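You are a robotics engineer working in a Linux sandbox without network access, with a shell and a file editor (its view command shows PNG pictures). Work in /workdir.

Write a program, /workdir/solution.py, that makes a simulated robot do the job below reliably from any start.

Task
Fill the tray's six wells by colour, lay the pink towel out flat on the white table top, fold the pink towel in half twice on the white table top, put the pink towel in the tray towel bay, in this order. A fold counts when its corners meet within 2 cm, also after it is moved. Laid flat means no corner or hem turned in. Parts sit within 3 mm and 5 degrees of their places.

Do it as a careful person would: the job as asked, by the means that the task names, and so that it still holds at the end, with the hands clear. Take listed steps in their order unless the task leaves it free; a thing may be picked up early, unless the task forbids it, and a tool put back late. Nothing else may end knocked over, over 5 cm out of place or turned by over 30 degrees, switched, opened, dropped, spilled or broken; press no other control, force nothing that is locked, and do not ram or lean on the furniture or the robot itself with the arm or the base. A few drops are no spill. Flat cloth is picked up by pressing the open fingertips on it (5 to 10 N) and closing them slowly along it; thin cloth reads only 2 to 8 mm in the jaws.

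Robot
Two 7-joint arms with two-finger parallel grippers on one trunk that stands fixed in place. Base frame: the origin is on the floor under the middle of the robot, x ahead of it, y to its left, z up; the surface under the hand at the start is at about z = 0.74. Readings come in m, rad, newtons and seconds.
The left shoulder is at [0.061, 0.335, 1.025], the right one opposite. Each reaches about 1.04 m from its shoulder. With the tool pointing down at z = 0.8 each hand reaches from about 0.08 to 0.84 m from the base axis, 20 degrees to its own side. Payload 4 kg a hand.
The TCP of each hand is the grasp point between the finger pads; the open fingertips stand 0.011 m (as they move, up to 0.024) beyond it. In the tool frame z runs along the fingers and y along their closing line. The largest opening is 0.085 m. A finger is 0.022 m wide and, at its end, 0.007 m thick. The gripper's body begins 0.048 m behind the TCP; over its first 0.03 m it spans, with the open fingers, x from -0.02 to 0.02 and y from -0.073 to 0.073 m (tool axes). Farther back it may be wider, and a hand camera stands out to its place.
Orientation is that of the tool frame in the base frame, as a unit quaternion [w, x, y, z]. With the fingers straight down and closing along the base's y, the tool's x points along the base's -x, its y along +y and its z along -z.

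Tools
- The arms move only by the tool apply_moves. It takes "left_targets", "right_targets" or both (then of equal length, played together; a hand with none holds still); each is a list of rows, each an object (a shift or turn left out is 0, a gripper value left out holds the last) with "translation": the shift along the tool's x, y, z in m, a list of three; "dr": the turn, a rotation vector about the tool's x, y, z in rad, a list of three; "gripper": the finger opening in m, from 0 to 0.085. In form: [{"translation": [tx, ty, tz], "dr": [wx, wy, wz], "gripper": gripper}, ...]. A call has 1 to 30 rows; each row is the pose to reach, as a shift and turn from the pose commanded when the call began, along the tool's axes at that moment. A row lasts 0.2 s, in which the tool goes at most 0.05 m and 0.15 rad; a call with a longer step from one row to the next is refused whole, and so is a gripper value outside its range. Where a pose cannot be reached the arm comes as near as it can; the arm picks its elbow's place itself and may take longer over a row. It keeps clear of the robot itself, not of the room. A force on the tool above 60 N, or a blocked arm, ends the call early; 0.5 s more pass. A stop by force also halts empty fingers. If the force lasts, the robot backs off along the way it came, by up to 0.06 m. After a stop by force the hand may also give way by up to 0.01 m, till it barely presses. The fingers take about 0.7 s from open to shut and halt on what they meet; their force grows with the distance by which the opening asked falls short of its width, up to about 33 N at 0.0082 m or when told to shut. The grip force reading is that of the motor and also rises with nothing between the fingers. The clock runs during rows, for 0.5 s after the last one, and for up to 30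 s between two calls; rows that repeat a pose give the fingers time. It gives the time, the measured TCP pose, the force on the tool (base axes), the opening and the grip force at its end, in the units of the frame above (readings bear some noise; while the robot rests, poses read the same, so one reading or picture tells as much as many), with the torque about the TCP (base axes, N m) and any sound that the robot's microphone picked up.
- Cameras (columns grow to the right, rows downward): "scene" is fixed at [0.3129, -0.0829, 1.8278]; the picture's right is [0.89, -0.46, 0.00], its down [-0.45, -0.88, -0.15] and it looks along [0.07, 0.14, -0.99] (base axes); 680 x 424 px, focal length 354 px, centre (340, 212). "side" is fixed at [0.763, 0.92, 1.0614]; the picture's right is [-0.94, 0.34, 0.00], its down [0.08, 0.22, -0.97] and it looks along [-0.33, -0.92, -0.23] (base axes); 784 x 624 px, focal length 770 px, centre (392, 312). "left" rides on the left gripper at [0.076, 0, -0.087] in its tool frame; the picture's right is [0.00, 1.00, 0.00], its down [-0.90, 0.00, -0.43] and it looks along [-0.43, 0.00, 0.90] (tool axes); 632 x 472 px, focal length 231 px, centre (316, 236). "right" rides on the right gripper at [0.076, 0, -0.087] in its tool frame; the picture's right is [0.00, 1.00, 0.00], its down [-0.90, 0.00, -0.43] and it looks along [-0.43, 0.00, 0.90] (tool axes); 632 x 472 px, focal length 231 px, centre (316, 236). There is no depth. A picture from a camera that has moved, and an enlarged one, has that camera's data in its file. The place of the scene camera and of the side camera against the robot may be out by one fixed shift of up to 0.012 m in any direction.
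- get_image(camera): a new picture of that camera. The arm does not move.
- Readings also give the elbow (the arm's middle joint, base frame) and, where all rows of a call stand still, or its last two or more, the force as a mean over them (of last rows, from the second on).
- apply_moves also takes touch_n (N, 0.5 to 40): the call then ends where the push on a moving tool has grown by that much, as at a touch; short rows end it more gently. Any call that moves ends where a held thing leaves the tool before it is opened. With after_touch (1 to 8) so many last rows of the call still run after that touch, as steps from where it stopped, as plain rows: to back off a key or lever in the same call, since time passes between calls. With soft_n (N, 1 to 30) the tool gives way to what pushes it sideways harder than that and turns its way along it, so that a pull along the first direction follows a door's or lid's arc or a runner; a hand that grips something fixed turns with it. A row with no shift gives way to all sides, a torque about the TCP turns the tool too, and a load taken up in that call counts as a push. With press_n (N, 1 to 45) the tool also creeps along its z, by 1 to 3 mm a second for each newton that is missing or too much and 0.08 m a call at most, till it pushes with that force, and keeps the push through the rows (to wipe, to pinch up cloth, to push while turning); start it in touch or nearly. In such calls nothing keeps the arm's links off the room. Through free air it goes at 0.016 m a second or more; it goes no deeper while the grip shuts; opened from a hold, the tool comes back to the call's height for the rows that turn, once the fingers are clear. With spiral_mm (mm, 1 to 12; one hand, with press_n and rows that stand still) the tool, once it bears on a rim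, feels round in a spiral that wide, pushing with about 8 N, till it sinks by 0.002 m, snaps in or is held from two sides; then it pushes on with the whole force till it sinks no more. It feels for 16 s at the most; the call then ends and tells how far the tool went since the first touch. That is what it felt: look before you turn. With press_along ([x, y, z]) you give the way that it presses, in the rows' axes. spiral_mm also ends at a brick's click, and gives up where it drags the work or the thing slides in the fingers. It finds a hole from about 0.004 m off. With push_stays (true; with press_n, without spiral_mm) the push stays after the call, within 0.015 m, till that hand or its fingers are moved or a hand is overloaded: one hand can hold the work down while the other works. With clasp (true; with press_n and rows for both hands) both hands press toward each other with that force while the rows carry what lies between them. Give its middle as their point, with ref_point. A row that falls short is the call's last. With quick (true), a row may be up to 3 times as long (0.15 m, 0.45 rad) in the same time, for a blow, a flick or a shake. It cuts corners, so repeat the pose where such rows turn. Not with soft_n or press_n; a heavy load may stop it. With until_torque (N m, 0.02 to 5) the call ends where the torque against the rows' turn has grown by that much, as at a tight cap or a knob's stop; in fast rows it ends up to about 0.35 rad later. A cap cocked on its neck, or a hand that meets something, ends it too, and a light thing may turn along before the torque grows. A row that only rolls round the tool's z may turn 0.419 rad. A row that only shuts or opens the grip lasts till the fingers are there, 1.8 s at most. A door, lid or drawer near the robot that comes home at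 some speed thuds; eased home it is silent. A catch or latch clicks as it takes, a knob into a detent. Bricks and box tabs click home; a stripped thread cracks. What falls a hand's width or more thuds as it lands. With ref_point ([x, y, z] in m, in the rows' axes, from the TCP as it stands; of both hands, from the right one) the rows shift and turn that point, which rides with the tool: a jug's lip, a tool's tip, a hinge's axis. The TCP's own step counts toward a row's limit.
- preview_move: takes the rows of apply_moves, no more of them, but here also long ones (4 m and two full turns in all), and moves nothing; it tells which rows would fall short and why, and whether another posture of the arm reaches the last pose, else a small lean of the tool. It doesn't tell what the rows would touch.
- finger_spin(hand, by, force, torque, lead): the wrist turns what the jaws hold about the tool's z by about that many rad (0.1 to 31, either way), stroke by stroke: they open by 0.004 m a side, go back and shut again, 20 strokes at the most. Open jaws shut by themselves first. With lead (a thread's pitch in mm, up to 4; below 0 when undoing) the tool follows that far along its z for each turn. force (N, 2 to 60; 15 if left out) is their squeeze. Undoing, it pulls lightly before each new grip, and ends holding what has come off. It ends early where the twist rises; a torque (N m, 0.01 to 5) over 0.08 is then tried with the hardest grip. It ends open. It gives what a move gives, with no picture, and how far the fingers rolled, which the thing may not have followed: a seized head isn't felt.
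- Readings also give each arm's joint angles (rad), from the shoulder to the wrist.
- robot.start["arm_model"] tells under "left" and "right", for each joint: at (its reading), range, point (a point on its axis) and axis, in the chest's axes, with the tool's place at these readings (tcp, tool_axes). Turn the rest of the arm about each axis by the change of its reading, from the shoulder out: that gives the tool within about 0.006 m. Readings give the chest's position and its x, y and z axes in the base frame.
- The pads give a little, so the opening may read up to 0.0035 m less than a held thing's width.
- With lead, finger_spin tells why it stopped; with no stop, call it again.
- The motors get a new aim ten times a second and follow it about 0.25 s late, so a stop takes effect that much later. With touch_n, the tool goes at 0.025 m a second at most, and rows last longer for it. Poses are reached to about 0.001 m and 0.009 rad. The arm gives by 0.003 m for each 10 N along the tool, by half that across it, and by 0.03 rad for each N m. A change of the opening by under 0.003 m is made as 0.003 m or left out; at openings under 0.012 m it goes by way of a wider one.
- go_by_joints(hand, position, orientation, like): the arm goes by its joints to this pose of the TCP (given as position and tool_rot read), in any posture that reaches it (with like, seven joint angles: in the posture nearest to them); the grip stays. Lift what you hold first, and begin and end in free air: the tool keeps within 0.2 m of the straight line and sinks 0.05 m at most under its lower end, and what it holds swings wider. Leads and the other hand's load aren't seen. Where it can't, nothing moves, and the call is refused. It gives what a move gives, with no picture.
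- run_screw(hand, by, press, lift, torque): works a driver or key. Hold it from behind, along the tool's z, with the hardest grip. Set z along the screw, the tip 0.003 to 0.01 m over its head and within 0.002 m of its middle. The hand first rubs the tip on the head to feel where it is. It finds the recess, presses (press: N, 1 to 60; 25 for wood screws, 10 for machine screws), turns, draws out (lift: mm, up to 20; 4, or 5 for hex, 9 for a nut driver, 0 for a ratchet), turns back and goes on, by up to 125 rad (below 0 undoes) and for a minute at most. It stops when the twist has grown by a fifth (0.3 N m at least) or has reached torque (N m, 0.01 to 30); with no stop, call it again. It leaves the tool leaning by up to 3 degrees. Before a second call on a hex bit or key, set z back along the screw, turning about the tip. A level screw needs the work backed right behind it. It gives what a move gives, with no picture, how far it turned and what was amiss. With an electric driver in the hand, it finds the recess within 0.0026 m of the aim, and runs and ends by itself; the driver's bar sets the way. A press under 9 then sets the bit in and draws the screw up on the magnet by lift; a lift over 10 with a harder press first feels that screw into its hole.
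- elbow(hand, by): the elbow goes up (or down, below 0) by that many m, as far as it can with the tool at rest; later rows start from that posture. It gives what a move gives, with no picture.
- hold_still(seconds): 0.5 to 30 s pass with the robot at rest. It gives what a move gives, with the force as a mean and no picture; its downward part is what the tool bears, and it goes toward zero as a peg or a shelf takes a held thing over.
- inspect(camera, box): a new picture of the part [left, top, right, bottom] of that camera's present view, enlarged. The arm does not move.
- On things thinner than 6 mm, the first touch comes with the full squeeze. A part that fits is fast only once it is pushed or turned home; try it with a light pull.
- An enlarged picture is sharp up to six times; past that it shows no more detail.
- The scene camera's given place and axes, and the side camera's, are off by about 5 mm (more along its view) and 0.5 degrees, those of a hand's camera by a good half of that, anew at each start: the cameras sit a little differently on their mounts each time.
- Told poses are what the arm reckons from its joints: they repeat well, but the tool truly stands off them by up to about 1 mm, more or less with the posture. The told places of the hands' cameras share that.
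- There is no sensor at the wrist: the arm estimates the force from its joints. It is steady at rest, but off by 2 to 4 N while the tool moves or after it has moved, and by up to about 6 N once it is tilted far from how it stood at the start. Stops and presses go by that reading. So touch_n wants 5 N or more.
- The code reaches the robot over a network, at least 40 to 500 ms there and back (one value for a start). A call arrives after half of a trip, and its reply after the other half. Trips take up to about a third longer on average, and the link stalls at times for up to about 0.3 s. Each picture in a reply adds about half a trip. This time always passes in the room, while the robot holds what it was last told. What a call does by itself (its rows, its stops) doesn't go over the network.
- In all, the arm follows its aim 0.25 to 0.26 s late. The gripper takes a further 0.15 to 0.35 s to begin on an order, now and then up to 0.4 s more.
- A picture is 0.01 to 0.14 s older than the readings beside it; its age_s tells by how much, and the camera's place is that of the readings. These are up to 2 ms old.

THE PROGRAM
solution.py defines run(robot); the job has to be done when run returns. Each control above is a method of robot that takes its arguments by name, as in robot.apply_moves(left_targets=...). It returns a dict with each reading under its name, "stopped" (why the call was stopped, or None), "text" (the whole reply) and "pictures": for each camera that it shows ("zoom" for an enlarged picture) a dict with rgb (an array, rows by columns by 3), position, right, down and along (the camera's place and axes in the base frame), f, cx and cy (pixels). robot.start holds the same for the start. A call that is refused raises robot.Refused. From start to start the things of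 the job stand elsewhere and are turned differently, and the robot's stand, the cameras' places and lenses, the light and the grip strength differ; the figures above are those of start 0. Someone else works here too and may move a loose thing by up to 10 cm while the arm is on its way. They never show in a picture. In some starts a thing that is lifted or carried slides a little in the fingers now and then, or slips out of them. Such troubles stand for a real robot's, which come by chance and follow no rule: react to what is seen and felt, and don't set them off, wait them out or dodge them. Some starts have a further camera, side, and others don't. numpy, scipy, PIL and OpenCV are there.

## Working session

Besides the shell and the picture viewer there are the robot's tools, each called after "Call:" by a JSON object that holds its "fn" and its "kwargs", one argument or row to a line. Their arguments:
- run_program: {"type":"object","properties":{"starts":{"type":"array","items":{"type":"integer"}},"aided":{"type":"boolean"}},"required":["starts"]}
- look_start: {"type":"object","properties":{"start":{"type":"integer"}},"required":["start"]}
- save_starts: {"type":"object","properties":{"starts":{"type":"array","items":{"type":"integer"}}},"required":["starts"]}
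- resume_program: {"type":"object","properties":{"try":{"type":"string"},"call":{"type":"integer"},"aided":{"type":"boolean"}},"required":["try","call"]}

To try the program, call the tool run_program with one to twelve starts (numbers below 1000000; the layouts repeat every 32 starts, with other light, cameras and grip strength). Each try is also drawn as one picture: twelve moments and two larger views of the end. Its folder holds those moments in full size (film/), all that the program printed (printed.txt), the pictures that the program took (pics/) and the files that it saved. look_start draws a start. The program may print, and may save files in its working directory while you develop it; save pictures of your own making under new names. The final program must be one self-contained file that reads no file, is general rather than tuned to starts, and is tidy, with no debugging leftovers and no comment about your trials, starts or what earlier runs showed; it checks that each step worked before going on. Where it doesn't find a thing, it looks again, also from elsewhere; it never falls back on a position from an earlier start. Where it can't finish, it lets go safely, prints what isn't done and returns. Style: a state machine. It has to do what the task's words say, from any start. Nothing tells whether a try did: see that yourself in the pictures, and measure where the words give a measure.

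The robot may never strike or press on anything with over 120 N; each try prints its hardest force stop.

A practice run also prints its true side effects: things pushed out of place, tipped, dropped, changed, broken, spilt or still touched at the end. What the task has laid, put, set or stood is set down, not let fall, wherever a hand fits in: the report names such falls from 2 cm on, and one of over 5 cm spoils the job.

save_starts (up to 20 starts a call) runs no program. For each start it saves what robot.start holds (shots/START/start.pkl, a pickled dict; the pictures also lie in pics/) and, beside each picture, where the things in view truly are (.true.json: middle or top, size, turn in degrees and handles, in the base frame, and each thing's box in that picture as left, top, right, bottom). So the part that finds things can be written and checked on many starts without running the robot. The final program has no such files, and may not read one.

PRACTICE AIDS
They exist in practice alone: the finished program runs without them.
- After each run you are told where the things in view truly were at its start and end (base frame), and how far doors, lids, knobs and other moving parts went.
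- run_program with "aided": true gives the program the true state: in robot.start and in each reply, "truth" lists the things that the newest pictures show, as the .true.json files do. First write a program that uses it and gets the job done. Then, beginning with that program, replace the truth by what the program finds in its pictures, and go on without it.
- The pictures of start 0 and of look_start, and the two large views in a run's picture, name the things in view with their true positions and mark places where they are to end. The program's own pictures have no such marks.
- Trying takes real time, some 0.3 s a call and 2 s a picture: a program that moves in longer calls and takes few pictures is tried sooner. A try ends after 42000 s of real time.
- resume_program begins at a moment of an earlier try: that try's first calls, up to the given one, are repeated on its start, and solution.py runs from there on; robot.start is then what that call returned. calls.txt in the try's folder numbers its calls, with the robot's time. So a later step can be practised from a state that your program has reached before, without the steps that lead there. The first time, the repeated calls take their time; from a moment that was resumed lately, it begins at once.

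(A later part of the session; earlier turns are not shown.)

```bash
cd /workdir/dev; cat src/50_relief* src/60_spread*
```

```text
# ------------------------------------------------------------------ seeing the towel

LAYER = 0.006           # the towel's thickness
CELL = 0.001
LEVELS = np.arange(0.0, 0.052, 0.002)
HEM_INSET = 0.008       # from a hem to the middle of the jaws
CORNER_INSET = 0.014    # from the other hem of a corner to the middle of the fingers


@dataclass(frozen=True)
class Spot:
    """A place to pinch; the jaws close along inward, which points into the cloth."""
    xy: np.ndarray
    inward: np.ndarray
    at_corner: bool = False


@dataclass(frozen=True)
class Corner:
    """A corner and its two hems; the second is a quarter turn anticlockwise from the first."""
    xy: np.ndarray
    hems: np.ndarray

    def spot(self, hem):
        along, inward = self.hems[hem], self.hems[1 - hem]
        return Spot(self.xy + CORNER_INSET * along + HEM_INSET * inward, inward, True)


def blurred(image, sigma):
    return cv2.GaussianBlur(np.asarray(image, np.float32), (0, 0), sigma)


def weave(view):
    """The fine pattern of the cloth in a view, with shading taken out and edges toned down."""
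    cloth = cv2.erode(view.mask("pink"), np.ones((3, 3)))
    grey = np.log(view.rgb.sum(-1) + 6)
    detail = (grey - blurred(grey * cloth, 2.5) / (blurred(cloth, 2.5) + 1e-6)) * cloth
    usual = np.median(np.abs(detail[cloth > 0])) if cloth.any() else 1.0
    return np.tanh(detail / (3 * usual + 1e-6)).astype(np.float32)


def fit_line(points):
    """A point on the line through the points, its direction from first to last, and their distances from it."""
    middle = points.mean(0)
    direction = np.linalg.svd(points - middle, full_matrices=False)[2][0]
    direction = direction * np.sign(direction @ (points[-1] - points[0]))
    return middle, direction, np.abs((points - middle) @ left_of(direction))


def crossing(a, along_a, b, along_b):
    return a + along_a * ((b - a) @ left_of(along_b)) / (along_a @ left_of(along_b))


class Relief:
    """The towel from above: the table that it covers and the height of its upper face. The
    height is the one at which the weave looks the same in views from different places."""

    def __init__(self, views, low, high, table_z):
        self.low, self.views, self.table_z = np.asarray(low), views, table_z
        places = grid(low, high, CELL)
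        covered = (plan_map(views, "pink", places, table_z + LAYER / 2) > 0.8).astype(np.uint8)
        covered = largest_patch(cv2.morphologyEx(covered, cv2.MORPH_CLOSE, np.ones((3, 3))))
        if covered.sum() * CELL ** 2 < 0.005:
            raise Setback("the towel is not in sight")
        border = max(cv2.findContours(covered.astype(np.uint8), cv2.RETR_EXTERNAL, cv2.CHAIN_APPROX_NONE)[0], key=len)
        self.covered = cv2.drawContours(np.zeros(covered.shape, np.uint8), [border], 0, 1, -1) > 0
        self.middle = places[self.covered].mean(0)
        self.area = self.covered.sum() * CELL ** 2
        self.height, self.likeness = self._heights(places)
        self.outline = self._smoothed(self.low + CELL * border[:, 0, ::-1])
        self.inward = left_of(unit(np.roll(self.outline, -4, 0) - np.roll(self.outline, 4, 0)))
        self.is_hem = np.all([self.is_single(self.outline + d * self.inward) for d in (0.006, 0.012, 0.018)], 0)
        self.corners = self._corners()

    def _heights(self, places):
        weaves = [weave(view) for view in self.views]
        likeness = []
        for level in LEVELS:
            points = at_height(places, self.table_z + level)
            seen = [view.sample(pattern, view.project(points)) for view, pattern in zip(self.views, weaves)]
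            power = sum(s * s for s in seen)
            agreed = (sum(seen) ** 2 - power) / (len(seen) - 1)
            likeness.append(blurred(agreed, 4) / (blurred(power, 4) + 0.03))
        likeness = np.array(likeness)
        best = np.clip(likeness.argmax(0), 1, len(LEVELS) - 2)
        under, top, over = (np.take_along_axis(likeness, best[None] + k, 0)[0] for k in (-1, 0, 1))
        between = np.clip(0.5 * (over - under) / np.maximum(2 * top - over - under, 1e-6), -1, 1)
        height = LEVELS[best] + between * (LEVELS[1] - LEVELS[0])
        return cv2.medianBlur(height.astype(np.float32), 5), top

    @staticmethod
    def _smoothed(border):
        """The border anticlockwise, with a point every 2 mm."""
        border = sum(np.roll(border, k, 0) for k in range(-2, 3)) / 5
        if (left_of(border) * np.roll(border, -1, 0)).sum() < 0:
            border = border[::-1]
        following = np.roll(border, -1, 0)
        edge, share = resample(border, round(norm(following - border).sum() / 0.002))
        return border[edge] + share[:, None] * (following - border)[edge]

    def value(self, image, xy):
        cells = np.clip(np.round((np.asarray(xy) - self.low) / CELL).astype(int), 0, np.array(image.shape) - 1)
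        return image[cells[..., 0], cells[..., 1]]

    def is_single(self, xy):
        """Whether one layer lies flat on the table there."""
        return self.value(self.covered, xy) & (self.value(self.height, xy) < 1.7 * LAYER)

    def _corners(self):
        """The right angles of the outline that are one layer thick."""
        outline, corners = self.outline, []
        before, after = unit(outline - np.roll(outline, 10, 0)), unit(np.roll(outline, -10, 0) - outline)
        bend = np.arctan2((left_of(before) * after).sum(1), (before * after).sum(1))
        sharpest = np.all([bend >= np.roll(bend, k) for k in range(-8, 9)], 0)
        for i in np.flatnonzero(sharpest & (bend > 1.0)):
            (a, along_a, off_a), (b, along_b, off_b) = (
                fit_line(outline[(i + way * np.arange(2, 15)) % len(outline)]) for way in (1, -1))
            if abs(along_a @ along_b) < 0.25 and max(off_a.max(), off_b.max()) < 0.002:
                first = unit(along_a - left_of(along_b))
                corner = Corner(crossing(a, along_a, b, along_b), np.array([first, left_of(first)]))
                if self.is_single(corner.xy + grid((0.005, 0.005), (0.026, 0.026), 0.004) @ corner.hems).mean() > 0.75:
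                    corners.append(corner)
        return corners

    def hem_spots(self):
        """Places on hems that lie flat, each with the way along the hem that it can be paired:
        1 anticlockwise, -1 clockwise, 0 either."""
        spots = [(corner.spot(hem), 1 - 2 * hem) for corner in self.corners for hem in (0, 1)]
        flat = np.all([np.roll(self.is_hem, k) for k in range(-6, 7)], 0)
        straight = (np.roll(self.inward, 5, 0) * np.roll(self.inward, -5, 0)).sum(1) > 0.97
        return spots + [(Spot(self.outline[i] + HEM_INSET * self.inward[i], self.inward[i]), 0)
                        for i in np.flatnonzero(flat & straight)[::4]]

    def hem_pairs(self):
        """Pairs of places that seem to be on one hem, the most promising first."""
        pairs = []
        for (a, way_a), (b, way_b) in itertools.permutations(self.hem_spots(), 2):
            span = norm(b.xy - a.xy)
            if way_a >= 0 >= way_b and 0.10 < span < 0.33:
                inward = left_of(b.xy - a.xy) / span
                skew = math.acos(np.clip(min(a.inward @ inward, b.inward @ inward), -1, 1))
                if skew < 0.35 + 0.2 * (a.at_corner + b.at_corner):
                    pairs.append((span + 0.09 * (a.at_corner + b.at_corner) - 0.15 * skew, a, b))
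        return [(a, b) for _, a, b in sorted(pairs, key=lambda pair: -pair[0])]

    def flat_corners(self):
        """The four corners, anticlockwise, if the towel lies flat with nothing turned in; else None."""
        if len(self.corners) != 4:
            return None
        corners = np.array([corner.xy for corner in self.corners])
        sides = np.roll(corners, -1, 0) - corners
        inside = ((self.outline[:, None] - corners) * left_of(unit(sides))).sum(-1).min(1)
        inner = cv2.erode(self.covered.astype(np.uint8), np.ones((9, 9))) > 0
        raised = (self.height[inner] > 2 * LAYER).mean()
        square = np.ptp(norm(sides)) < 0.02 and np.abs(inside).max() < 0.006
        return corners if square and raised < 0.02 else None


# ------------------------------------------------------------------ handling cloth

PINCH_OPENING = 0.040
PINCH_FORCE = 7
HOVER = 0.06
EMPTY_JAWS = 0.0015
TOWEL_SIDE = 0.31
BEST_WORK_PLACE = np.array([0.49, 0.0])     # where both hands reach all of the towel
FORWARD = np.array([1.0, 0.0])


def tips_at(xy, z, yaw, lean=(0.0, 0.0), opening=0.005):
    """The pose with the fingertips at a place."""
    pose = Pose(at_height(xy, z), yaw, lean)
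    return pose.but(by=-pose.rot[:, 2] * tip_length(opening))


def closing_yaw(direction):
    """A yaw at which the jaws close along a level direction."""
    return angle_of(direction) - math.pi / 2


def hand_points(pose):
    """Points on the hand's boxes, for keeping the other hand off them."""
    shares = np.array(list(itertools.product((0, 1), (0, 1), (0, 0.33, 0.67, 1))))
    boxes = hand_boxes(PINCH_OPENING)
    return pose.xyz + (boxes[:, :1] + shares * (boxes[:, 1:] - boxes[:, :1])).reshape(-1, 3) @ pose.rot.T


class ClothHands:
    """Pinching, holding and letting go of cloth, and looking at it."""

    def __init__(self, arms, eyes):
        self.arms, self.eyes = arms, eyes
        self.table_z = eyes.table_z
        self.towel_at = None
        self.latest = None          # the latest relief

    def within_reach(self, paths):
        return {h: [self.arms.leant_into_reach(h, pose) for pose in path] for h, path in paths.items()}

    def fly(self, goals, height=0.20):
        """Takes empty hands up, across and down to their goals."""
        paths = {}
        for h, goal in goals.items():
            ends = [p.but(z=max(p.xyz[2], self.table_z + height)) for p in (self.arms.aim[h], goal)]
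            paths[h] = [ends[0].towards(ends[1], k / 5) for k in range(6)] + [goal]
        self.arms.go(self.within_reach(paths))

    def aside(self, hand):
        """The pose of a hand that is out of the way."""
        xy = (0.36, 0.56 if hand == "left" else -0.66)
        yaw = np.clip(self.arms.aim[hand].yaw, *(self.arms.middle_yaw(hand, xy) + np.array([-1.9, 1.9])))
        return Pose(at_height(xy, self.table_z + 0.32), yaw)

    # -- looking

    def facing(self, xy, distance, leans=((0.0, 0.0),)):
        """Poses of the left hand that have a place in the middle of what its camera sees past the
        fingers, one for each lean, and leant further all alike if the arm's reach calls for it."""
        outward = unit(xy - self.arms.shoulder["left"][:2])
        yaw = nearest_turn(math.pi, self.arms.middle_yaw("left", xy))
        for extra in sorted(np.arange(-0.4, 0.9, 0.04), key=abs):
            poses = [Pose(at_height(xy, self.table_z), yaw, lean + extra * outward) for lean in leans]
            poses = [pose.but(by=-pose.rot @ [0.076 - 0.09 * distance, 0.0, distance - 0.087]) for pose in poses]
            if all(self.arms.reaches("left", pose) for pose in poses):
                return poses
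        raise Setback("the left hand cannot look at the towel")

    def towel_bounds(self, view):
        """The corners of a box round the towel, if a view shows it."""
        places = grid((0.12, -0.85), (1.1, 0.7), 0.005)
        patch = largest_patch(plan_map([view], "pink", places, self.table_z + 2 * LAYER) > 0.5)
        return (places[patch].min(0), places[patch].max(0)) if patch.sum() > 200 else None

    def find_towel(self):
        """Looks where the towel was last seen, then over the whole table. Returns a box round it."""
        known = [] if self.towel_at is None else [self.towel_at]
        for xy in known + [np.array(xy) for xy in ((0.62, 0.2), (0.5, -0.15), (0.45, 0.4))]:
            for _ in range(3):
                self.fly({"left": self.facing(xy, 0.44)[0], "right": self.aside("right")})
                bounds = self.towel_bounds(self.eyes.look("left"))
                if bounds is None:
                    break
                self.towel_at = np.mean(bounds, 0)
                if norm(self.towel_at - xy) < 0.08:
                    return bounds
                xy = self.towel_at
        raise Setback("the towel is not in sight")

    def relief(self):
        """Measures the towel in three enlarged pictures from different places."""
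        low, high = self.find_towel()
        low, high = low - 0.025, high + 0.025
        box = at_height(list(itertools.product(*zip(low, high))), self.table_z + LAYER)
        distance = np.clip(1.15 * (high - low).max(), 0.28, 0.44)
        views = []
        for pose in self.facing(self.towel_at, distance, 0.15 * heading(np.radians([0, 120, 240]))):
            self.arms.go({"left": pose})
            views.append(self.eyes.close_up(self.eyes.look("left"), "left", box, margin=0))
        self.latest = Relief(views, low, high, self.table_z)
        keep(self.latest, low, high)
        return self.latest

    # -- choosing poses

    def leanings(self, hand, spot, yaw, z):
        """The reachable poses with the open fingertips round a spot, each with what its lean costs."""
        options = []
        for roll, pitch in itertools.product((0, 0.17, -0.17, 0.35, -0.35, 0.5, -0.5), (0, 0.12, -0.12, 0.24)):
            pose = tips_at(spot.xy, z, yaw, roll * left_of(spot.inward) + pitch * spot.inward, PINCH_OPENING)
            if self.arms.reaches(hand, pose) and self.arms.reaches(hand, pose.but(by=UP * HOVER)):
                options.append((abs(roll) + 3 * abs(pitch), pose))
        return options

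    def apart(self, left, right):
        """Whether the hands, and the arms as seen from above, are clear of each other."""
        arms = [np.linspace(self.arms.shoulder[h], p.xyz - WRIST_TO_TCP * p.rot[:, 2], 12)[:, :2]
                for h, p in zip(HANDS, (left, right))]
        return (norm(arms[0][:, None] - arms[1]).min() > 0.17
                and left.clearance(PINCH_OPENING, hand_points(right)).min() > 0.02
                and right.clearance(PINCH_OPENING, hand_points(left)).min() > 0.02)

    def side_by_side(self, spots, yaws, z):
        """The cost and the poses of the least leaning way to have both hands at their spots."""
        options = itertools.product(*(self.leanings(h, spots[h], yaws[h], z) for h in HANDS))
        for (a, left), (b, right) in sorted(options, key=lambda o: o[0][0] ** 2 + o[1][0] ** 2)[:120]:
            if self.apart(left, right):
                return a + b, {"left": left, "right": right}
        return math.inf, None

    # -- pinching

    def displacement(self, hand, relief, xy, reach):
        """How far the towel's outline round a place seems to be from where the relief has it."""
        half, z = 0.035, self.table_z + LAYER / 2
        patch = relief.value(relief.covered, grid(xy - half, xy + half, CELL)).astype(np.float32)
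        places = at_height(grid(xy - half - reach, xy + half + reach, CELL), z)
        view = self.eyes.close_up(self.eyes.look(hand), hand, places[::20, ::20])
        pixels = view.project(places)
        shown, seen = view.sample(view.mask("pink"), pixels), view.sees(pixels).astype(np.float32)
        misses = (cv2.matchTemplate(seen - shown, patch, cv2.TM_CCORR) + cv2.matchTemplate(shown, 1 - patch, cv2.TM_CCORR)
                  + 0.1 * cv2.matchTemplate(1 - seen, np.ones_like(patch), cv2.TM_CCORR)) / patch.size
        offset = np.array(np.unravel_index(misses.argmin(), misses.shape)) * CELL - reach
        note('displacement', hand, offset * 1000, misses.min(), seen.mean())
        if misses.min() > 0.1 or np.abs(offset).max() > reach - 2 * CELL:
            raise Setback("the towel is not where it was")
        return offset

    def pinch(self, poses, opening=PINCH_OPENING, force=PINCH_FORCE):
        """Presses the open fingertips on the cloth and closes them along it."""
        arms = self.arms
        self.fly({h: pose.but(by=UP * HOVER, grip=opening) for h, pose in poses.items()})
        arms.go({h: pose.but(by=UP * 0.006) for h, pose in poses.items()}, speed=0.15)
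        for _ in range(4):
            arms.go({h: arms.aim[h].but() for h in poses}, rest=4, press_n=force)
            if all(arms.reading[h + "_force"][2] > force / 2 for h in poses):
                break
        arms.go({h: arms.aim[h].but(grip=0.0) for h in poses}, press_n=force)
        note('pinched', {h: arms.width(h) for h in poses})
        self.check_hold(poses)

    def check_hold(self, hands):
        for hand in hands:
            if self.arms.width(hand) < EMPTY_JAWS:
                raise Setback(f"the {hand} hand has no hold on the towel")

    def let_go(self, hands, opening=PINCH_OPENING):
        self.arms.go({h: self.arms.aim[h].but(grip=opening) for h in hands})
        self.arms.go(self.within_reach({h: [self.arms.aim[h].but(by=UP * HOVER)] for h in hands}))


# ------------------------------------------------------------------ laying the towel flat

class Spreader:
    """The states that open the towel out. It is lifted by the best hem in sight and drawn
    down onto the table, which bares more of its hems, until it is held by two corners."""

    def __init__(self, cloth):
        self.cloth, self.arms = cloth, cloth.arms
        self.table_z = cloth.table_z
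        self.place = None           # the middle of the free room on the table
        self.relief = None
        self.plan = None
        self.chance = np.random.default_rng(0)

    def find_room(self, tray):
        self.place = np.array([BEST_WORK_PLACE[0], min(-0.03, tray.top[1] - 0.152 - 0.045 - TOWEL_SIDE / 2)])
        return "look at towel"

    def look(self):
        relief = self.relief = self.cloth.relief()
        in_place = norm(relief.middle - self.place) < 0.07
        note('relief', relief.middle, 'area', relief.area, 'corners', len(relief.corners), 'flat', relief.flat_corners() is not None)
        if in_place and relief.flat_corners() is not None:
            return "first fold"
        if norm(relief.middle - self.place) < 0.2:
            for pair in relief.hem_pairs()[:40:3]:
                self.plan = self.plan_for_two(*pair)
                if self.plan:
                    return "spread by two"
        return "spread by one"

    def plan_for_two(self, a, b):
        """The poses that pinch a hem at two spots and those that set it down, or None."""
        plans = []
        for spots, trail in (({"left": a, "right": b}, FORWARD), ({"left": b, "right": a}, -FORWARD)):
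            across = spots["left"].xy - spots["right"].xy
            if unit(across)[1] < -0.5:
                continue
            middle = self.place - (TOWEL_SIDE / 2 - 0.02) * trail
            spare = max(0.0, TOWEL_SIDE - 2 * CORNER_INSET - norm(across)) / 2
            middle = middle + [0, spare * (spots["left"].at_corner - spots["right"].at_corner)]
            ends = {h: Spot(middle + [0, side * norm(across) / 2], trail) for h, side in zip(HANDS, (1, -1))}
            for flips in itertools.product((0, math.pi), repeat=2):
                yaws = {h: nearest_turn(closing_yaw(spots[h].inward) + flip, self.arms.middle_yaw(h, spots[h].xy))
                        for h, flip in zip(HANDS, flips)}
                end_yaws = {h: yaws[h] + nearest_turn(angle_of(trail) - angle_of(spots[h].inward), 0) for h in HANDS}
                cost, take = self.cloth.side_by_side(spots, yaws, self.table_z + LAYER)
                if take:
                    end_cost, put = self.cloth.side_by_side(ends, end_yaws, self.table_z + 2 * LAYER)
                    twist = sum((end_yaws[h] - self.arms.middle_yaw(h, ends[h].xy)) ** 2 for h in HANDS)
                    if put:
                        plans.append((cost + 0.5 * end_cost + 0.03 * twist, take, put, trail, a.at_corner and b.at_corner))
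        return min(plans, key=lambda plan: plan[0])[1:] if plans else None

    def by_two(self):
        cloth, arms = self.cloth, self.arms
        take, put, trail, whole_hem = self.plan
        note('two', {h: (p.xyz, round(p.yaw, 2), p.lean) for h, p in take.items()}, trail, whole_hem)
        cloth.pinch(take)
        hang = TOWEL_SIDE + (0.02 if whole_hem else 0.08)
        put = {h: pose.but(by=-pose.rot[:, 2] * (tip_length(0.005) - tip_length(PINCH_OPENING))) for h, pose in put.items()}

        def over(back, up):
            return {h: pose.but(by=at_height(back * trail, up)) for h, pose in put.items()}
        raised = {h: arms.aim[h].but(by=UP * 0.10) for h in HANDS}
        arms.go(cloth.within_reach(self.together([raised, *self.turning(raised, over(0.30, hang))])), rest=2)
        cloth.check_hold(HANDS)
        peek('hang')
        arms.go(cloth.within_reach(self.together(
            [over(0.29, 0.30), *(over(s - 0.02, s) for s in (0.25, 0.19, 0.13, 0.07)), over(-0.006, 0.025), put])), speed=0.2)
        cloth.let_go(HANDS)
        cloth.towel_at = self.place
        return "look at towel"

    @staticmethod
    def together(steps):
        return {h: [step[h] for step in steps] for h in steps[0]}

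    @staticmethod
    def turning(start, end, count=6):
        """Steps from one pair of poses to another in which the hands come no nearer or farther on the way."""
        first, last = ((poses["left"].xyz - poses["right"].xyz)[:2] for poses in (start, end))
        steps = []
        for share in np.linspace(0, 1, count + 1)[1:]:
            step = {h: start[h].towards(end[h], share) for h in HANDS}
            middle = (step["left"].xyz + step["right"].xyz) / 2
            angle = angle_of(first) + share * nearest_turn(angle_of(last) - angle_of(first), 0)
            half = at_height(heading(angle) * ((1 - share) * norm(first) + share * norm(last)) / 2, 0.0)
            steps.append({h: step[h].but(xyz=middle + side * half) for h, side in zip(HANDS, (1, -1))})
        return steps

    def lone_spots(self):
        """Spots for one hand: flat corners, then flat hems, then the outline's far ends."""
        relief = self.relief
        spots = [(0.1 + 0.1 * spot.at_corner, spot) for spot, _ in relief.hem_spots()]
        spots += [(0.0, Spot(xy + 0.016 * inward, inward)) for xy, inward in zip(relief.outline[::8], relief.inward[::8])]
        return [spot for _, spot in sorted(
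            spots, key=lambda s: -s[0] - norm(s[1].xy - relief.middle) - 0.03 * self.chance.random())]

    def by_one(self):
        cloth, arms = self.cloth, self.arms
        for spot in self.lone_spots():
            jaws = spot.xy + np.outer(np.linspace(0, 0.024, 9), spot.inward)
            z = self.table_z + max(LAYER, np.median(self.relief.value(self.relief.height, jaws)))
            options = [(cost + 0.1 * abs(yaw - arms.middle_yaw(h, spot.xy)), h, pose) for h in HANDS
                       for yaw in [nearest_turn(closing_yaw(spot.inward), arms.middle_yaw(h, spot.xy), math.pi)]
                       for cost, pose in cloth.leanings(h, spot, yaw, z)]
            if options:
                break
        else:
            raise Setback("the towel is out of reach")
        _, hand, take = min(options, key=lambda option: option[0])
        note('one', hand, take.xyz, take.lean, spot.at_corner)
        other = HANDS[hand == "left"]
        cloth.fly({other: cloth.aside(other)})
        cloth.pinch({hand: take})
        ends = [(self.place - 0.17 * trail, trail) for trail in heading(np.radians([-35, 35, 145, 215]))]
        xy, trail = min(ends, key=lambda end: abs(take.yaw + nearest_turn(angle_of(end[1]) - angle_of(spot.inward), 0)
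                                                  - arms.middle_yaw(hand, end[0]))
                        + 3 * norm(end[0] - arms.shoulder[hand][:2]))
        yaw = take.yaw + nearest_turn(angle_of(trail) - angle_of(spot.inward), 0)
        put = tips_at(xy, self.table_z + 2 * LAYER, yaw)

        def over(back, up):
            return put.but(by=at_height(back * trail, up))
        start = arms.aim[hand]
        lifted = [start.but(by=at_height(0.25 * up * unit(self.place - spot.xy) * [0, 1], up)) for up in (0.1, 0.2, 0.3, 0.42)]
        arms.go(cloth.within_reach({hand: lifted + [lifted[-1].towards(over(0.36, 0.44), k / 4) for k in range(1, 5)]}), rest=2)
        cloth.check_hold([hand])
        peek('hang')
        arms.go(cloth.within_reach({hand: [over(0.35, 0.39), *(over(s - 0.02, s) for s in (0.31, 0.25, 0.19, 0.13, 0.07)),
                                           over(-0.006, 0.025), put]}), speed=0.2)
        cloth.let_go([hand])
        cloth.towel_at = self.place
        return "look at towel"

    def put_down(self):
        """After a setback: lowers whatever is still held onto the table and lets go."""
        arms, cloth = self.arms, self.cloth
        held = [h for h in HANDS if arms.opening[h] == 0]
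        if held:
            middle = np.mean([arms.aim[h].xyz for h in held], 0)
            if middle[2] > self.table_z + 0.08 and any(arms.width(h) >= EMPTY_JAWS for h in held):
                shift = self.place - middle[:2]
                arms.move(cloth.within_reach({h: [arms.aim[h].but(by=at_height(shift, 0.0)), arms.aim[h].but(
                    z=self.table_z + 0.06, by=at_height(shift - 0.1 * FORWARD, 0.0))] for h in held}), speed=0.2)
            cloth.let_go(held)
        return "look at towel"
```

```bash
cd /workdir/dev; cat src/70_fold* src/90_job* dbg.py xf.py res.sh build.py off.py r1.py
```

```text
# ------------------------------------------------------------------ folding and stowing the towel

# In the second fold the inner layer goes round a smaller bend than the outer one and ends up
# further out. The first fold is laid askew, so that each end of the towel takes half of that.
FAN = math.pi * LAYER
SKEW = FAN / 2
END_INSET, END_OPENING = 0.030, 0.044       # the pinch on two layers
STACK_INSET, STACK_OPENING = 0.035, 0.050   # the pinch on four layers
SIDE_INSET = 0.050
FOUR_LAYERS = 0.0125


def arc(start, end, apex, shares):
    """Places on the way of a hem that is turned over; lower than a half circle, so the cloth stays slack."""
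    shares = np.asarray(shares)[:, None]
    return start + (end - start) * (1 - np.cos(shares * math.pi)) / 2 + UP * apex * np.sin(shares * math.pi)


class Folder:
    """The states that fold the towel and put it in the bay."""

    def __init__(self, cloth):
        self.cloth, self.arms = cloth, cloth.arms
        self.table_z = cloth.table_z
        self.under = self.over = None   # the corners of the first fold's layers, by side
        self.stack = self.to_left = self.to_far = None

    def first_fold(self):
        """Both hands take the far corners and lay them on the near ones."""
        cloth, arms, relief = self.cloth, self.arms, self.cloth.latest
        corners = relief.flat_corners()
        corners = np.roll(corners, -np.argmax(corners @ [1, -1]), 0)
        far, near = {"right": corners[0], "left": corners[1]}, {"left": corners[2], "right": corners[3]}
        to_left = unit(far["left"] - far["right"] + near["left"] - near["right"])
        to_far = -left_of(to_left)
        sides = dict(zip(HANDS, (1, -1)))
        spots = {h: Spot(far[h] - HEM_INSET * to_far - side * CORNER_INSET * to_left, -to_far) for h, side in sides.items()}
        yaws = {h: nearest_turn(closing_yaw(to_far), arms.middle_yaw(h, relief.middle), math.pi) for h in HANDS}
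        take = cloth.side_by_side(spots, yaws, self.table_z + LAYER)[1]
        if take is None:
            raise Setback("the far corners are out of reach")
        top = {h: arms.leant_into_reach(h, tips_at((spots[h].xy + near[h]) / 2, self.table_z + 0.125, yaws[h])) for h in HANDS}
        cloth.fly({h: top[h].but(grip=PINCH_OPENING) for h in HANDS})
        before = {h: cloth.displacement(h, relief, near[h], 0.012) for h in HANDS}
        cloth.pinch(take)
        tell('pinched1')
        rise = {h: arc(arms.aim[h].xyz, at_height(2 * top[h].xyz - arms.aim[h].xyz, arms.aim[h].xyz[2]),
                       top[h].xyz[2] - arms.aim[h].xyz[2], np.arange(1, 6) / 12) for h in HANDS}
        arms.go(cloth.within_reach({h: [take[h].towards(top[h], k / 6).but(xyz=xyz) for k, xyz in enumerate(rise[h], 1)] + [top[h]]
                                    for h in HANDS}), speed=0.2, rest=1)
        cloth.check_hold(HANDS)
        drawn = {h: cloth.displacement(h, relief, near[h], 0.036) - before[h] for h in HANDS}
        tell('top1')
        self.under = {h: near[h] + drawn[h] for h in HANDS}
        self.over = {h: self.under[h] - SKEW * (to_left + side * to_far) for h, side in sides.items()}
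        ends = {h: self.over[h] - side * CORNER_INSET * to_left + (drawn[h] @ to_far + HEM_INSET + 0.004) * to_far
                for h, side in sides.items()}
        note('fold1', 'drawn', drawn, 'under', self.under, 'over', self.over, 'ends', ends)
        paths = {}
        for h in HANDS:
            end = tips_at(ends[h], self.table_z + 0.014, yaws[h])
            fall = arc(at_height(2 * top[h].xyz - end.xyz, end.xyz[2]), end.xyz, top[h].xyz[2] - end.xyz[2], np.arange(7, 13) / 12)
            paths[h] = [end.but(xyz=xyz) for xyz in fall]
        arms.go(cloth.within_reach(paths), speed=0.2)
        cloth.check_hold(HANDS)
        tell('held1')
        cloth.let_go(HANDS)
        self.to_left, self.to_far = to_left, to_far
        cloth.towel_at = relief.middle - 0.07 * to_far
        return "check first fold"

    def check_first(self):
        self.cloth.relief()
        return "second fold"

    def second_fold(self):
        """The right hand takes the left end and lays it on the right end."""
        cloth, arms, relief = self.cloth, self.arms, self.cloth.latest
        left, right = ((self.under[h] + self.over[h]) / 2 for h in HANDS)
        to_left, to_far = self.to_left, self.to_far
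        start = left - END_INSET * to_left + SIDE_INSET * to_far
        yaw = nearest_turn(closing_yaw(to_left), arms.middle_yaw("right", relief.middle), math.pi)
        take = arms.leant_into_reach("right", tips_at(start, self.table_z + 2 * LAYER, yaw, opening=END_OPENING))
        top = tips_at(start - 0.125 * to_left, self.table_z + 0.125, yaw)
        cloth.fly({"left": cloth.aside("left"), "right": top.but(grip=END_OPENING)})
        before = cloth.displacement("right", relief, right, 0.012)
        cloth.pinch({"right": take}, END_OPENING)
        tell('pinched2')
        now = arms.aim["right"]
        rise = arc(now.xyz, at_height(2 * top.xyz - now.xyz, now.xyz[2]), top.xyz[2] - now.xyz[2], np.arange(1, 7) / 12)
        arms.go(cloth.within_reach({"right": [now.towards(top, k / 6).but(xyz=xyz) for k, xyz in enumerate(rise, 1)]}), speed=0.2, rest=1)
        cloth.check_hold(["right"])
        drawn = cloth.displacement("right", relief, right, 0.036) - before
        tell('top2')
        self.stack = right + drawn
        end = at_height(self.stack + SIDE_INSET * to_far + (END_INSET + drawn @ to_left + 0.017) * to_left, self.table_z + 0.035)
        note('fold2', 'drawn', drawn, 'stack', self.stack, 'start', start, 'end', end)
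        tips = top.xyz - UP * tip_length(0.005)
        fall = arc(at_height(2 * tips - end, end[2]), end, tips[2] - end[2], np.arange(7, 13) / 12)
        arms.go({"right": [tips_at(xyz, xyz[2], yaw, min(1.0, k / 5) * 0.96 * to_left) for k, xyz in enumerate(fall, 1)]}, speed=0.2)
        cloth.check_hold(["right"])
        tell('held2')
        arms.go({"right": arms.aim["right"].but(by=UP * 0.004, grip=0.030)})
        now = arms.aim["right"]
        arms.go({"right": [now.but(by=-0.05 * now.rot[:, 2]), tips_at(end[:2] - 0.1 * to_left, self.table_z + 0.18, yaw)]})
        cloth.towel_at = self.stack + 0.075 * (to_left + to_far)
        return "check second fold"

    def check_second(self):
        self.cloth.relief()
        return "stow"

    def stow(self, tray):
        """The left hand takes all four layers next to the corners and draws the packet down into the bay."""
        cloth, arms, relief = self.cloth, self.arms, self.cloth.latest
        start = self.stack + STACK_INSET * self.to_left + SIDE_INSET * self.to_far
        yaw = nearest_turn(closing_yaw(self.to_left), arms.middle_yaw("left", start), math.pi)
        take = arms.leant_into_reach("left", tips_at(start, self.table_z + 4 * LAYER, yaw, opening=STACK_OPENING))
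        cloth.pinch({"left": take}, STACK_OPENING, 8)
        if arms.width("left") < FOUR_LAYERS:
            raise Setback("the pinch has not caught all four layers")
        trail = tray.rot[:2, 1]
        turn = nearest_turn(angle_of(trail) - angle_of(self.to_left), 0)
        end = tray.place([0.0, BAY_SHIFT])[:2] + (turn_about(UP * turn) @ at_height(start - relief.middle, 0.0))[:2] + 0.015 * trail
        floor = self.table_z + TRAY_FLOOR
        lift = [tips_at(start + d * self.to_left, self.table_z + z, yaw) for d, z in ((0.03, 0.08), (0.07, 0.175))]
        lay = [tips_at(end + d * trail, floor + z, yaw + turn) for d, z in ((0.09, 0.17), (0.09, 0.118), (0.057, 0.089), (0.012, 0.06), (-0.012, 0.047), (0.0, 0.012))]
        arms.go(cloth.within_reach({"left": lift + [lift[-1].towards(lay[0], k / 4) for k in range(1, 5)]}), speed=0.18, rest=2)
        cloth.check_hold(["left"])
        tell('carried')
        arms.go(cloth.within_reach({"left": lay[1:]}), speed=0.12)
        arms.go({"left": arms.aim["left"].but(grip=STACK_OPENING)}, press_n=5)
        arms.go(cloth.within_reach({"left": [arms.aim["left"].but(by=UP * 0.08)]}))
        cloth.towel_at = tray.place([0.0, BAY_SHIFT])[:2]
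        return "check bay"

    def check_bay(self):
        self.cloth.relief()
        return "done"


# ------------------------------------------------------------------ the state machine

class Job:
    def __init__(self, robot):
        self.arms = Arms(robot)
        self.eyes = Eyes(robot, self.arms)
        self.wells = wells = WellFiller(self.arms, self.eyes)
        self.cloth = ClothHands(self.arms, self.eyes)
        self.spreader = spreader = Spreader(self.cloth)
        self.folder = folder = Folder(self.cloth)
        # state: (what it does, the state that follows a setback, how often it may be entered)
        self.states = {
            "prepare": (self.prepare, "prepare", 2),
            "locate tray": (wells.locate_tray, "locate tray", 4),
            "survey": (wells.survey, "survey", 10),
            "choose": (wells.choose, "survey", 25),
            "approach": (wells.approach, "survey", 30),
            "grasp": (wells.grasp, "let go", 20),
            "carry": (wells.carry, "let go", 20),
            "insert": (wells.insert, "let go", 20),
            "release": (wells.release, "survey", 15),
            "check wells": (wells.check, "survey", 6),
            "find room": (lambda: spreader.find_room(wells.tray), "find room", 3),
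            "look at towel": (spreader.look, "look at towel", 9),
            "spread by one": (spreader.by_one, "put down", 20),
            "spread by two": (spreader.by_two, "put down", 30),
            "put down": (spreader.put_down, "look at towel", 20),
            "first fold": (folder.first_fold, "put down", 6),
            "check first fold": (folder.check_first, "look at towel", 6),
            "second fold": (folder.second_fold, "put down", 6),
            "check second fold": (folder.check_second, "look at towel", 6),
            "stow": (lambda: folder.stow(wells.tray), "put down", 6),
            "check bay": (folder.check_bay, "done", 6),
            "let go": (self.let_go, "survey", 10),
        }

    def prepare(self):
        """Brings both arms into their easy posture, the right one out of the way."""
        for hand, xy in (("right", (0.40, -0.45)), ("left", (0.45, 0.30))):
            self.arms.swing(hand, Pose(at_height(xy, TABLE_Z + 0.30), self.arms.middle_yaw(hand, xy)))
        return "locate tray"

    def let_go(self):
        arms = self.arms
        arms.grip("left", min(FULL_OPEN, arms.width("left") + 0.01))
        self.wells.held = None
        return "survey"

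    def run(self, state="prepare"):
        visits = dict.fromkeys(self.states, 0)
        while state != "done":
            action, after_setback, allowed = self.states[state]
            visits[state] += 1
            if visits[state] > allowed:
                print("given up in", state)
                return
            note('==', state, self.wells.target)
            try:
                state = action()
            except Setback as setback:
                print(f"{state}: {setback}")
                state = after_setback
np.set_printoptions(precision=4, suppress=True, linewidth=200)
ROBOT = None
import builtins
def print(*a, **k):
    with open('log.txt', 'a') as f: builtins.print(*a, **k, file=f)
def note(*a):
    print(f"[{JOB.arms.reading['time']:6.1f}]", *[round(float(x), 4) if isinstance(x, (float, np.floating)) else x for x in a])
class Spy:
    def __init__(self, robot):
        self._r = robot; self.start = robot.start; self.Refused = robot.Refused; self.truth = {}; self.n = 0; self.aided = 'truth' in robot.start
        self._see(robot.start)
    def _see(self, r):
        for t in r.get('truth', []) or []: self.truth[t['name']] = t
    def __getattr__(self, name):
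        def call(**k):
            r = getattr(self._r, name)(**k); self.n += 1; self._see(r)
            snd = [l for l in r['text'].split('\n') if 'sound' in l.lower() or 'heard' in l.lower()]
            if snd: print('   SOUND', self.n, snd)
            if r.get('stopped') and 'as much as was asked' not in r['stopped']: print('   STOP', self.n, r['stopped'])
            if 'out of reach' in r['text']: print('   REACH', self.n, [l for l in r['text'].split('\n') if 'out of reach' in l])
            return r
        return call
def terr(part):
    t = [v for k, v in ROBOT.truth.items() if k.startswith(part.kind.colour)]
    if not t: return ''
    t = t[0]
    return 'err ' + str(((part.at(part.kind.height / 2) - t['centre']) * 1000).round(1)) + (' TILT %s' % t['tilt'] if t['tilt'] else '')
import pickle, time
NK = 0
def plain(o):
    if isinstance(o, View): return dict(rgb=np.clip(o.raw, 0, 255).astype(np.uint8), f=o.f, cx=o.centre[0], cy=o.centre[1], position=o.place, right=o.axes[:, 0], down=o.axes[:, 1], along=o.axes[:, 2], white=o.white, hidden=np.packbits(o.hidden > 0))
    if isinstance(o, Tray): return dict(top=o.top, rot=o.rot, wells=o.wells)
    if isinstance(o, list): return [plain(x) for x in o]
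    return o
_vinit = View.__init__
def _vi(self, picture, *a, **k):
    _vinit(self, picture, *a, **k); self.raw = picture['rgb']
View.__init__ = _vi
def stash(tag, **things):
    global NK
    NK += 1
    if ROBOT.aided: ROBOT.get_image(camera='scene')
    things = {k: plain(v) for k, v in things.items()}
    things.update(truth=dict(ROBOT.truth), call=ROBOT.n, mount=JOB.eyes.mount, tray_=plain(JOB.wells.tray), place=JOB.spreader.place, folder={k: v for k, v in vars(JOB.folder).items() if k not in ('cloth', 'arms')})
    pickle.dump(things, open(f'k{NK:02d}_{tag}.pkl', 'wb'))
    t = ROBOT.truth.get('pink towel')
    print('   KEEP', NK, tag, 'call', ROBOT.n, t and t['lies_open'], t and t['own_corners'])
def keep(relief, low, high):
    stash('relief', views=relief.views, low=low, high=high)
def peek(tag):
    if 'side' in ROBOT.start['pictures']: ROBOT.get_image(camera='side')
def tell(tag):
    if ROBOT.aided:
        ROBOT.get_image(camera='scene'); peek(tag)
        r = JOB.arms.reading
        print('   TELL', tag, ROBOT.n, ROBOT.truth['pink towel']['own_corners'], [r[h + '_position'] for h in HANDS], [r[h + '_grip_width'] for h in HANDS])
def revive(path):
    d = pickle.load(open(path, 'rb'))
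    JOB.eyes.mount.update(d['mount']); JOB.wells.tray = Tray(**d['tray_']); JOB.spreader.place = d['place']
    JOB.wells.seated = {c: np.eye(3) for c in KINDS}
    for h in HANDS: JOB.arms.opening[h] = JOB.arms.width(h)
    for k, v in d.get('folder', {}).items(): setattr(JOB.folder, k, v)
    if 'low' in d:
        views = []
        for p in d['views']:
            v = View(p, p['white']); v.hidden = np.unpackbits(p['hidden'])[:v.height * v.width].reshape(v.height, v.width) * np.uint8(255); views.append(v)
        JOB.cloth.latest = Relief(views, d['low'], d['high'], 0.74); JOB.cloth.towel_at = JOB.cloth.latest.middle
SIDES = dict(zip(HANDS, (1, -1)))
def frame(relief):
    corners = relief.flat_corners()
    corners = np.roll(corners, -np.argmax(corners @ [1, -1]), 0)
    far, near = {"right": corners[0], "left": corners[1]}, {"left": corners[2], "right": corners[3]}
    to_left = unit(far["left"] - far["right"] + near["left"] - near["right"])
    return far, near, to_left, -left_of(to_left)
def truth_ids(far, near):
    ROBOT.get_image(camera='scene')
    c = np.array(ROBOT.truth['pink towel']['own_corners'])[:, :2]
    return {(n, h): int(norm(c - d[h]).argmin()) for n, d in (('far', far), ('near', near)) for h in HANDS}
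def result(name, ids, top, to_left, out, extra=''):
    c = np.array(ROBOT.truth['pink towel']['own_corners']); bottom = 'near' if top == 'far' else 'far'
    o = {h: c[ids[top, h]] - c[ids[bottom, h]] for h in HANDS}
    print('RESULT', name, *[f"{h[0]}: over {o[h][:2] @ out * 1000:5.1f} s {-o[h][:2] @ to_left * 1000:5.1f} dz {o[h][2] * 1000:3.0f}" for h in HANDS], 'top', ROBOT.truth['pink towel']['top_z'], extra)
def styleC(self, name, sign, lean, x_end):
    cloth, arms, relief, tz = self.cloth, self.arms, self.cloth.latest, self.table_z
    far, near, to_left, to_far = frame(relief); ids = truth_ids(far, near)
    trail = sign * to_far
    spots = {h: Spot((far[h] + near[h]) / 2 - side * 0.04 * to_left - side * 0.0035 * trail, trail) for h, side in SIDES.items()}
    yaws = {h: nearest_turn(closing_yaw(to_far), arms.middle_yaw(h, relief.middle), math.pi) for h in HANDS}
    take = {h: arms.leant_into_reach(h, tips_at(spots[h].xy, tz + LAYER, yaws[h], opening=0.04)) for h in HANDS}
    cloth.pinch(take); w = [arms.width(h) for h in HANDS]
    d0 = (x_end - relief.middle[0]) * sign
    def at(h, d, z, ln): return tips_at(spots[h].xy + d * trail, tz + z, yaws[h], ln * lean * trail)
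    arms.go(cloth.within_reach({h: [at(h, 0, 0.1, 0), at(h, 0.3 * (d0 + 0.14), 0.185, 0), at(h, d0 + 0.15, 0.185, 0.4)] for h in HANDS}), rest=2)
    tell('hangC')
    arms.go(cloth.within_reach({h: [at(h, d0 + 0.13, 0.14, 0.6), at(h, d0 + 0.04, 0.05, 0.95), at(h, d0 + 0.015, 0.028, 1), at(h, d0, 0.025, 1)] for h in HANDS}), speed=0.15)
    tell('heldC'); result(name + ' held', ids, 'far' if sign > 0 else 'near', to_left, trail, [arms.aim[h].lean.round(2) for h in HANDS])
    arms.go({h: arms.aim[h].but(grip=0.022, by=UP * 0.004) for h in HANDS})
    arms.go(cloth.within_reach({h: [arms.aim[h].but(by=-0.025 * arms.aim[h].rot[:, 2]), at(h, d0 - 0.04, 0.12, 0.4)] for h in HANDS}))
    cloth.towel_at = relief.middle + (d0 + 0.06) * trail
    cloth.relief(); result(name, ids, 'far' if sign > 0 else 'near', to_left, trail, w)
def styleA(self, name, lean, drag, zend, landing):
    cloth, arms, relief, tz = self.cloth, self.arms, self.cloth.latest, self.table_z
    far, near, to_left, to_far = frame(relief); ids = truth_ids(far, near)
    spots = {h: Spot(far[h] - HEM_INSET * to_far - side * CORNER_INSET * to_left, -to_far) for h, side in SIDES.items()}
    yaws = {h: nearest_turn(closing_yaw(to_far), arms.middle_yaw(h, relief.middle), math.pi) for h in HANDS}
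    take = {h: arms.leant_into_reach(h, tips_at(spots[h].xy, tz + LAYER, yaws[h], opening=0.04)) for h in HANDS}
    cloth.pinch(take); w = [arms.width(h) for h in HANDS]
    def true(n): ROBOT.get_image(camera='scene'); c = np.array(ROBOT.truth['pink towel']['own_corners'])[:, :2]; return {h: c[ids[n, h]] for h in HANDS}
    drawn = [round(float((true('near')[h] - near[h]) @ to_far) * 1000) for h in HANDS]
    def at(h, xy, z, ln): return tips_at(xy, tz + z, yaws[h], ln * lean * to_far)
    pre = [(drag * 0.6, 0.03), (drag - 0.02, 0.06)] if drag else []
    arms.go(cloth.within_reach({h: [at(h, spots[h].xy + d * to_far, z, 0) for d, z in pre + [(drag - 0.03, 0.065), (drag - 0.075, 0.105), (drag - 0.15, 0.125)]] for h in HANDS}), speed=0.2, rest=1)
    under = true('near')
    to_left = unit(under['left'] - under['right']); to_far = -left_of(to_left)
    ends = {h: under[h] - SKEW * (to_left + side * to_far) - side * CORNER_INSET * to_left + landing * to_far for h, side in SIDES.items()}
    paths = {}
    for h in HANDS:
        top = at_height(spots[h].xy + (drag - 0.15) * to_far, tz + 0.125); end = at_height(ends[h], tz + zend)
        paths[h] = [at(h, p[:2], p[2] - tz, min(1, k / 5)) for k, p in enumerate(arc(at_height(2 * top - end, end[2]), end, top[2] - end[2], np.arange(7, 13) / 12), 1)]
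    arms.go(cloth.within_reach(paths), speed=0.2)
    tell('heldA'); result(name + ' held', ids, 'far', to_left, -to_far, [arms.aim[h].lean.round(2) for h in HANDS])
    if lean:
        arms.go({h: arms.aim[h].but(grip=0.025, by=UP * 0.003) for h in HANDS})
        arms.go(cloth.within_reach({h: [arms.aim[h].but(by=-0.05 * arms.aim[h].rot[:, 2]), at(h, ends[h] - 0.04 * to_far, 0.14, 0.4)] for h in HANDS}))
    else:
        cloth.let_go(HANDS)
    cloth.towel_at = (under['left'] + under['right']) / 2 + 0.08 * to_far
    cloth.relief(); now = true('near')
    result(name, ids, 'far', to_left, -to_far, (w, drawn, [((now[h] - under[h]) * 1000).round().tolist() for h in HANDS]))
VARIANTS = [lambda f: styleC(f, 'C55', 1, 0.96, 0.58), lambda f: styleA(f, 'A0', 0, 0, 0.032, 0.04),
            lambda f: styleC(f, 'C30', -1, 0.52, 0.48), lambda f: styleA(f, 'A45', 0.8, 0.13, 0.028, 0.045)]
def run(robot):
    global JOB, ROBOT
    ROBOT = Spy(robot)
    JOB = Job(ROBOT)
    n = [int(robot.start['left_position'][0] * 1e4) % 4, 0]
    def trial():
        n[0] += 1; n[1] += 1
        VARIANTS[n[0] % 4](JOB.folder)
        return 'look at towel' if n[1] < 4 else 'done'
    JOB.states['first fold'] = (trial, 'put down', 5)
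    JOB.states['look at towel'] = JOB.states['look at towel'][:2] + (20,)
    JOB.run()
    print('calls', ROBOT.n)
# usage: res.sh run kNN state  -> builds a resume program, prints the call number
f=$(ls /workdir/runs/$1/$2_*.pkl)
cat > /workdir/dev/r2.py <<EOT
def run(robot):
    global JOB, ROBOT
    ROBOT = Spy(robot)
    JOB = Job(ROBOT)
    revive('$f')
    $4
    JOB.run('$3')
    print('calls', ROBOT.n)
EOT
cd /workdir/dev; python3 build.py dbg.py r2.py
import glob,sys
src=''.join(open(f).read() for f in sorted(glob.glob('/workdir/dev/src/*.py')))
open('/workdir/dev/sol.py','w').write(src)
if len(sys.argv)>1:
    open('/workdir/solution.py','w').write(src+''.join('\n\n'+open('/workdir/dev/'+a).read() for a in sys.argv[1:] if a!='final'))
import pickle, glob, sys
from sol import *
def view_of(p):
    v = View(p, p['white']); v.raw = p['rgb']; v.hidden = np.unpackbits(p['hidden'])[:v.height * v.width].reshape(v.height, v.width) * np.uint8(255); return v
def load(f):
    d = pickle.load(open(f, 'rb')); d['views'] = [view_of(p) for p in d['views']]; return d
def draw(d, r=None, size=420, label=''):
    r = r or Relief(d['views'], d['low'], d['high'], 0.74)
    places = grid(r.middle - 0.25, r.middle + 0.25, 0.5 / size)[:size, :size]
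    v = d['views'][0]
    rgb = v.sample(v.rgb, v.project(at_height(places, 0.746)))[..., ::-1]
    rgb = np.clip(rgb * 190 / v.white[::-1], 0, 255).astype(np.uint8)
    col = cv2.applyColorMap(np.clip(r.value(r.height, places) / 0.045 * 255, 0, 255).astype(np.uint8), cv2.COLORMAP_TURBO)
    col[~r.value(r.covered, places)] = 255
    rgb, col = (np.ascontiguousarray(x[::-1, ::-1]) for x in (rgb, col))
    def px(xy): q = (r.middle + 0.25 - np.asarray(xy)[:2]) * size / 0.5; return int(q[1]), int(q[0])
    for p in r.outline[r.is_hem]: cv2.circle(rgb, px(p), 1, (255, 0, 0), -1)
    for c in r.corners: cv2.circle(rgb, px(c.xy), 7, (0, 255, 255), 2)
    pairs = r.hem_pairs()
    if pairs: cv2.line(rgb, px(pairs[0][0].xy), px(pairs[0][1].xy), (0, 0, 0), 2)
    t = d['truth'].get('pink towel')
    if t:
        for k, c in enumerate(t['own_corners']):
            for im in (rgb, col): cv2.circle(im, px(c), 3, (0, 160, 0), -1)
        label += ' %d%%' % (100 * t['lies_open'])
    cv2.putText(rgb, label + (' FLAT' if r.flat_corners() is not None else ''), (4, 14), 0, .5, (0, 0, 0), 1)
    return rgb, col
def sheet(rows, out='/workdir/dev/m1.png'):
    w = max(len(r) for r in rows); blank = np.full_like(rows[0][0], 255)
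    cv2.imwrite(out, np.vstack([np.hstack(r + [blank] * (w - len(r))) for r in rows]))
if __name__ == '__main__':
    size = int(sys.argv[1]); both = sys.argv[2] == 'b'; rows = []
    for run in sys.argv[3:]:
        ims = [draw(load(f), size=size, label=run.split('start')[-1] + '/' + f.split('/')[-1][1:3]) for f in sorted(glob.glob(run + '/k*_relief.pkl'))[:9]]
        if ims:
            rows.append([i[0] for i in ims])
            if both: rows.append([i[1] for i in ims])
    sheet(rows)
def run(robot):
    global JOB, ROBOT
    ROBOT = Spy(robot)
    JOB = Job(ROBOT)
    JOB.run()
    print('calls', ROBOT.n)
```

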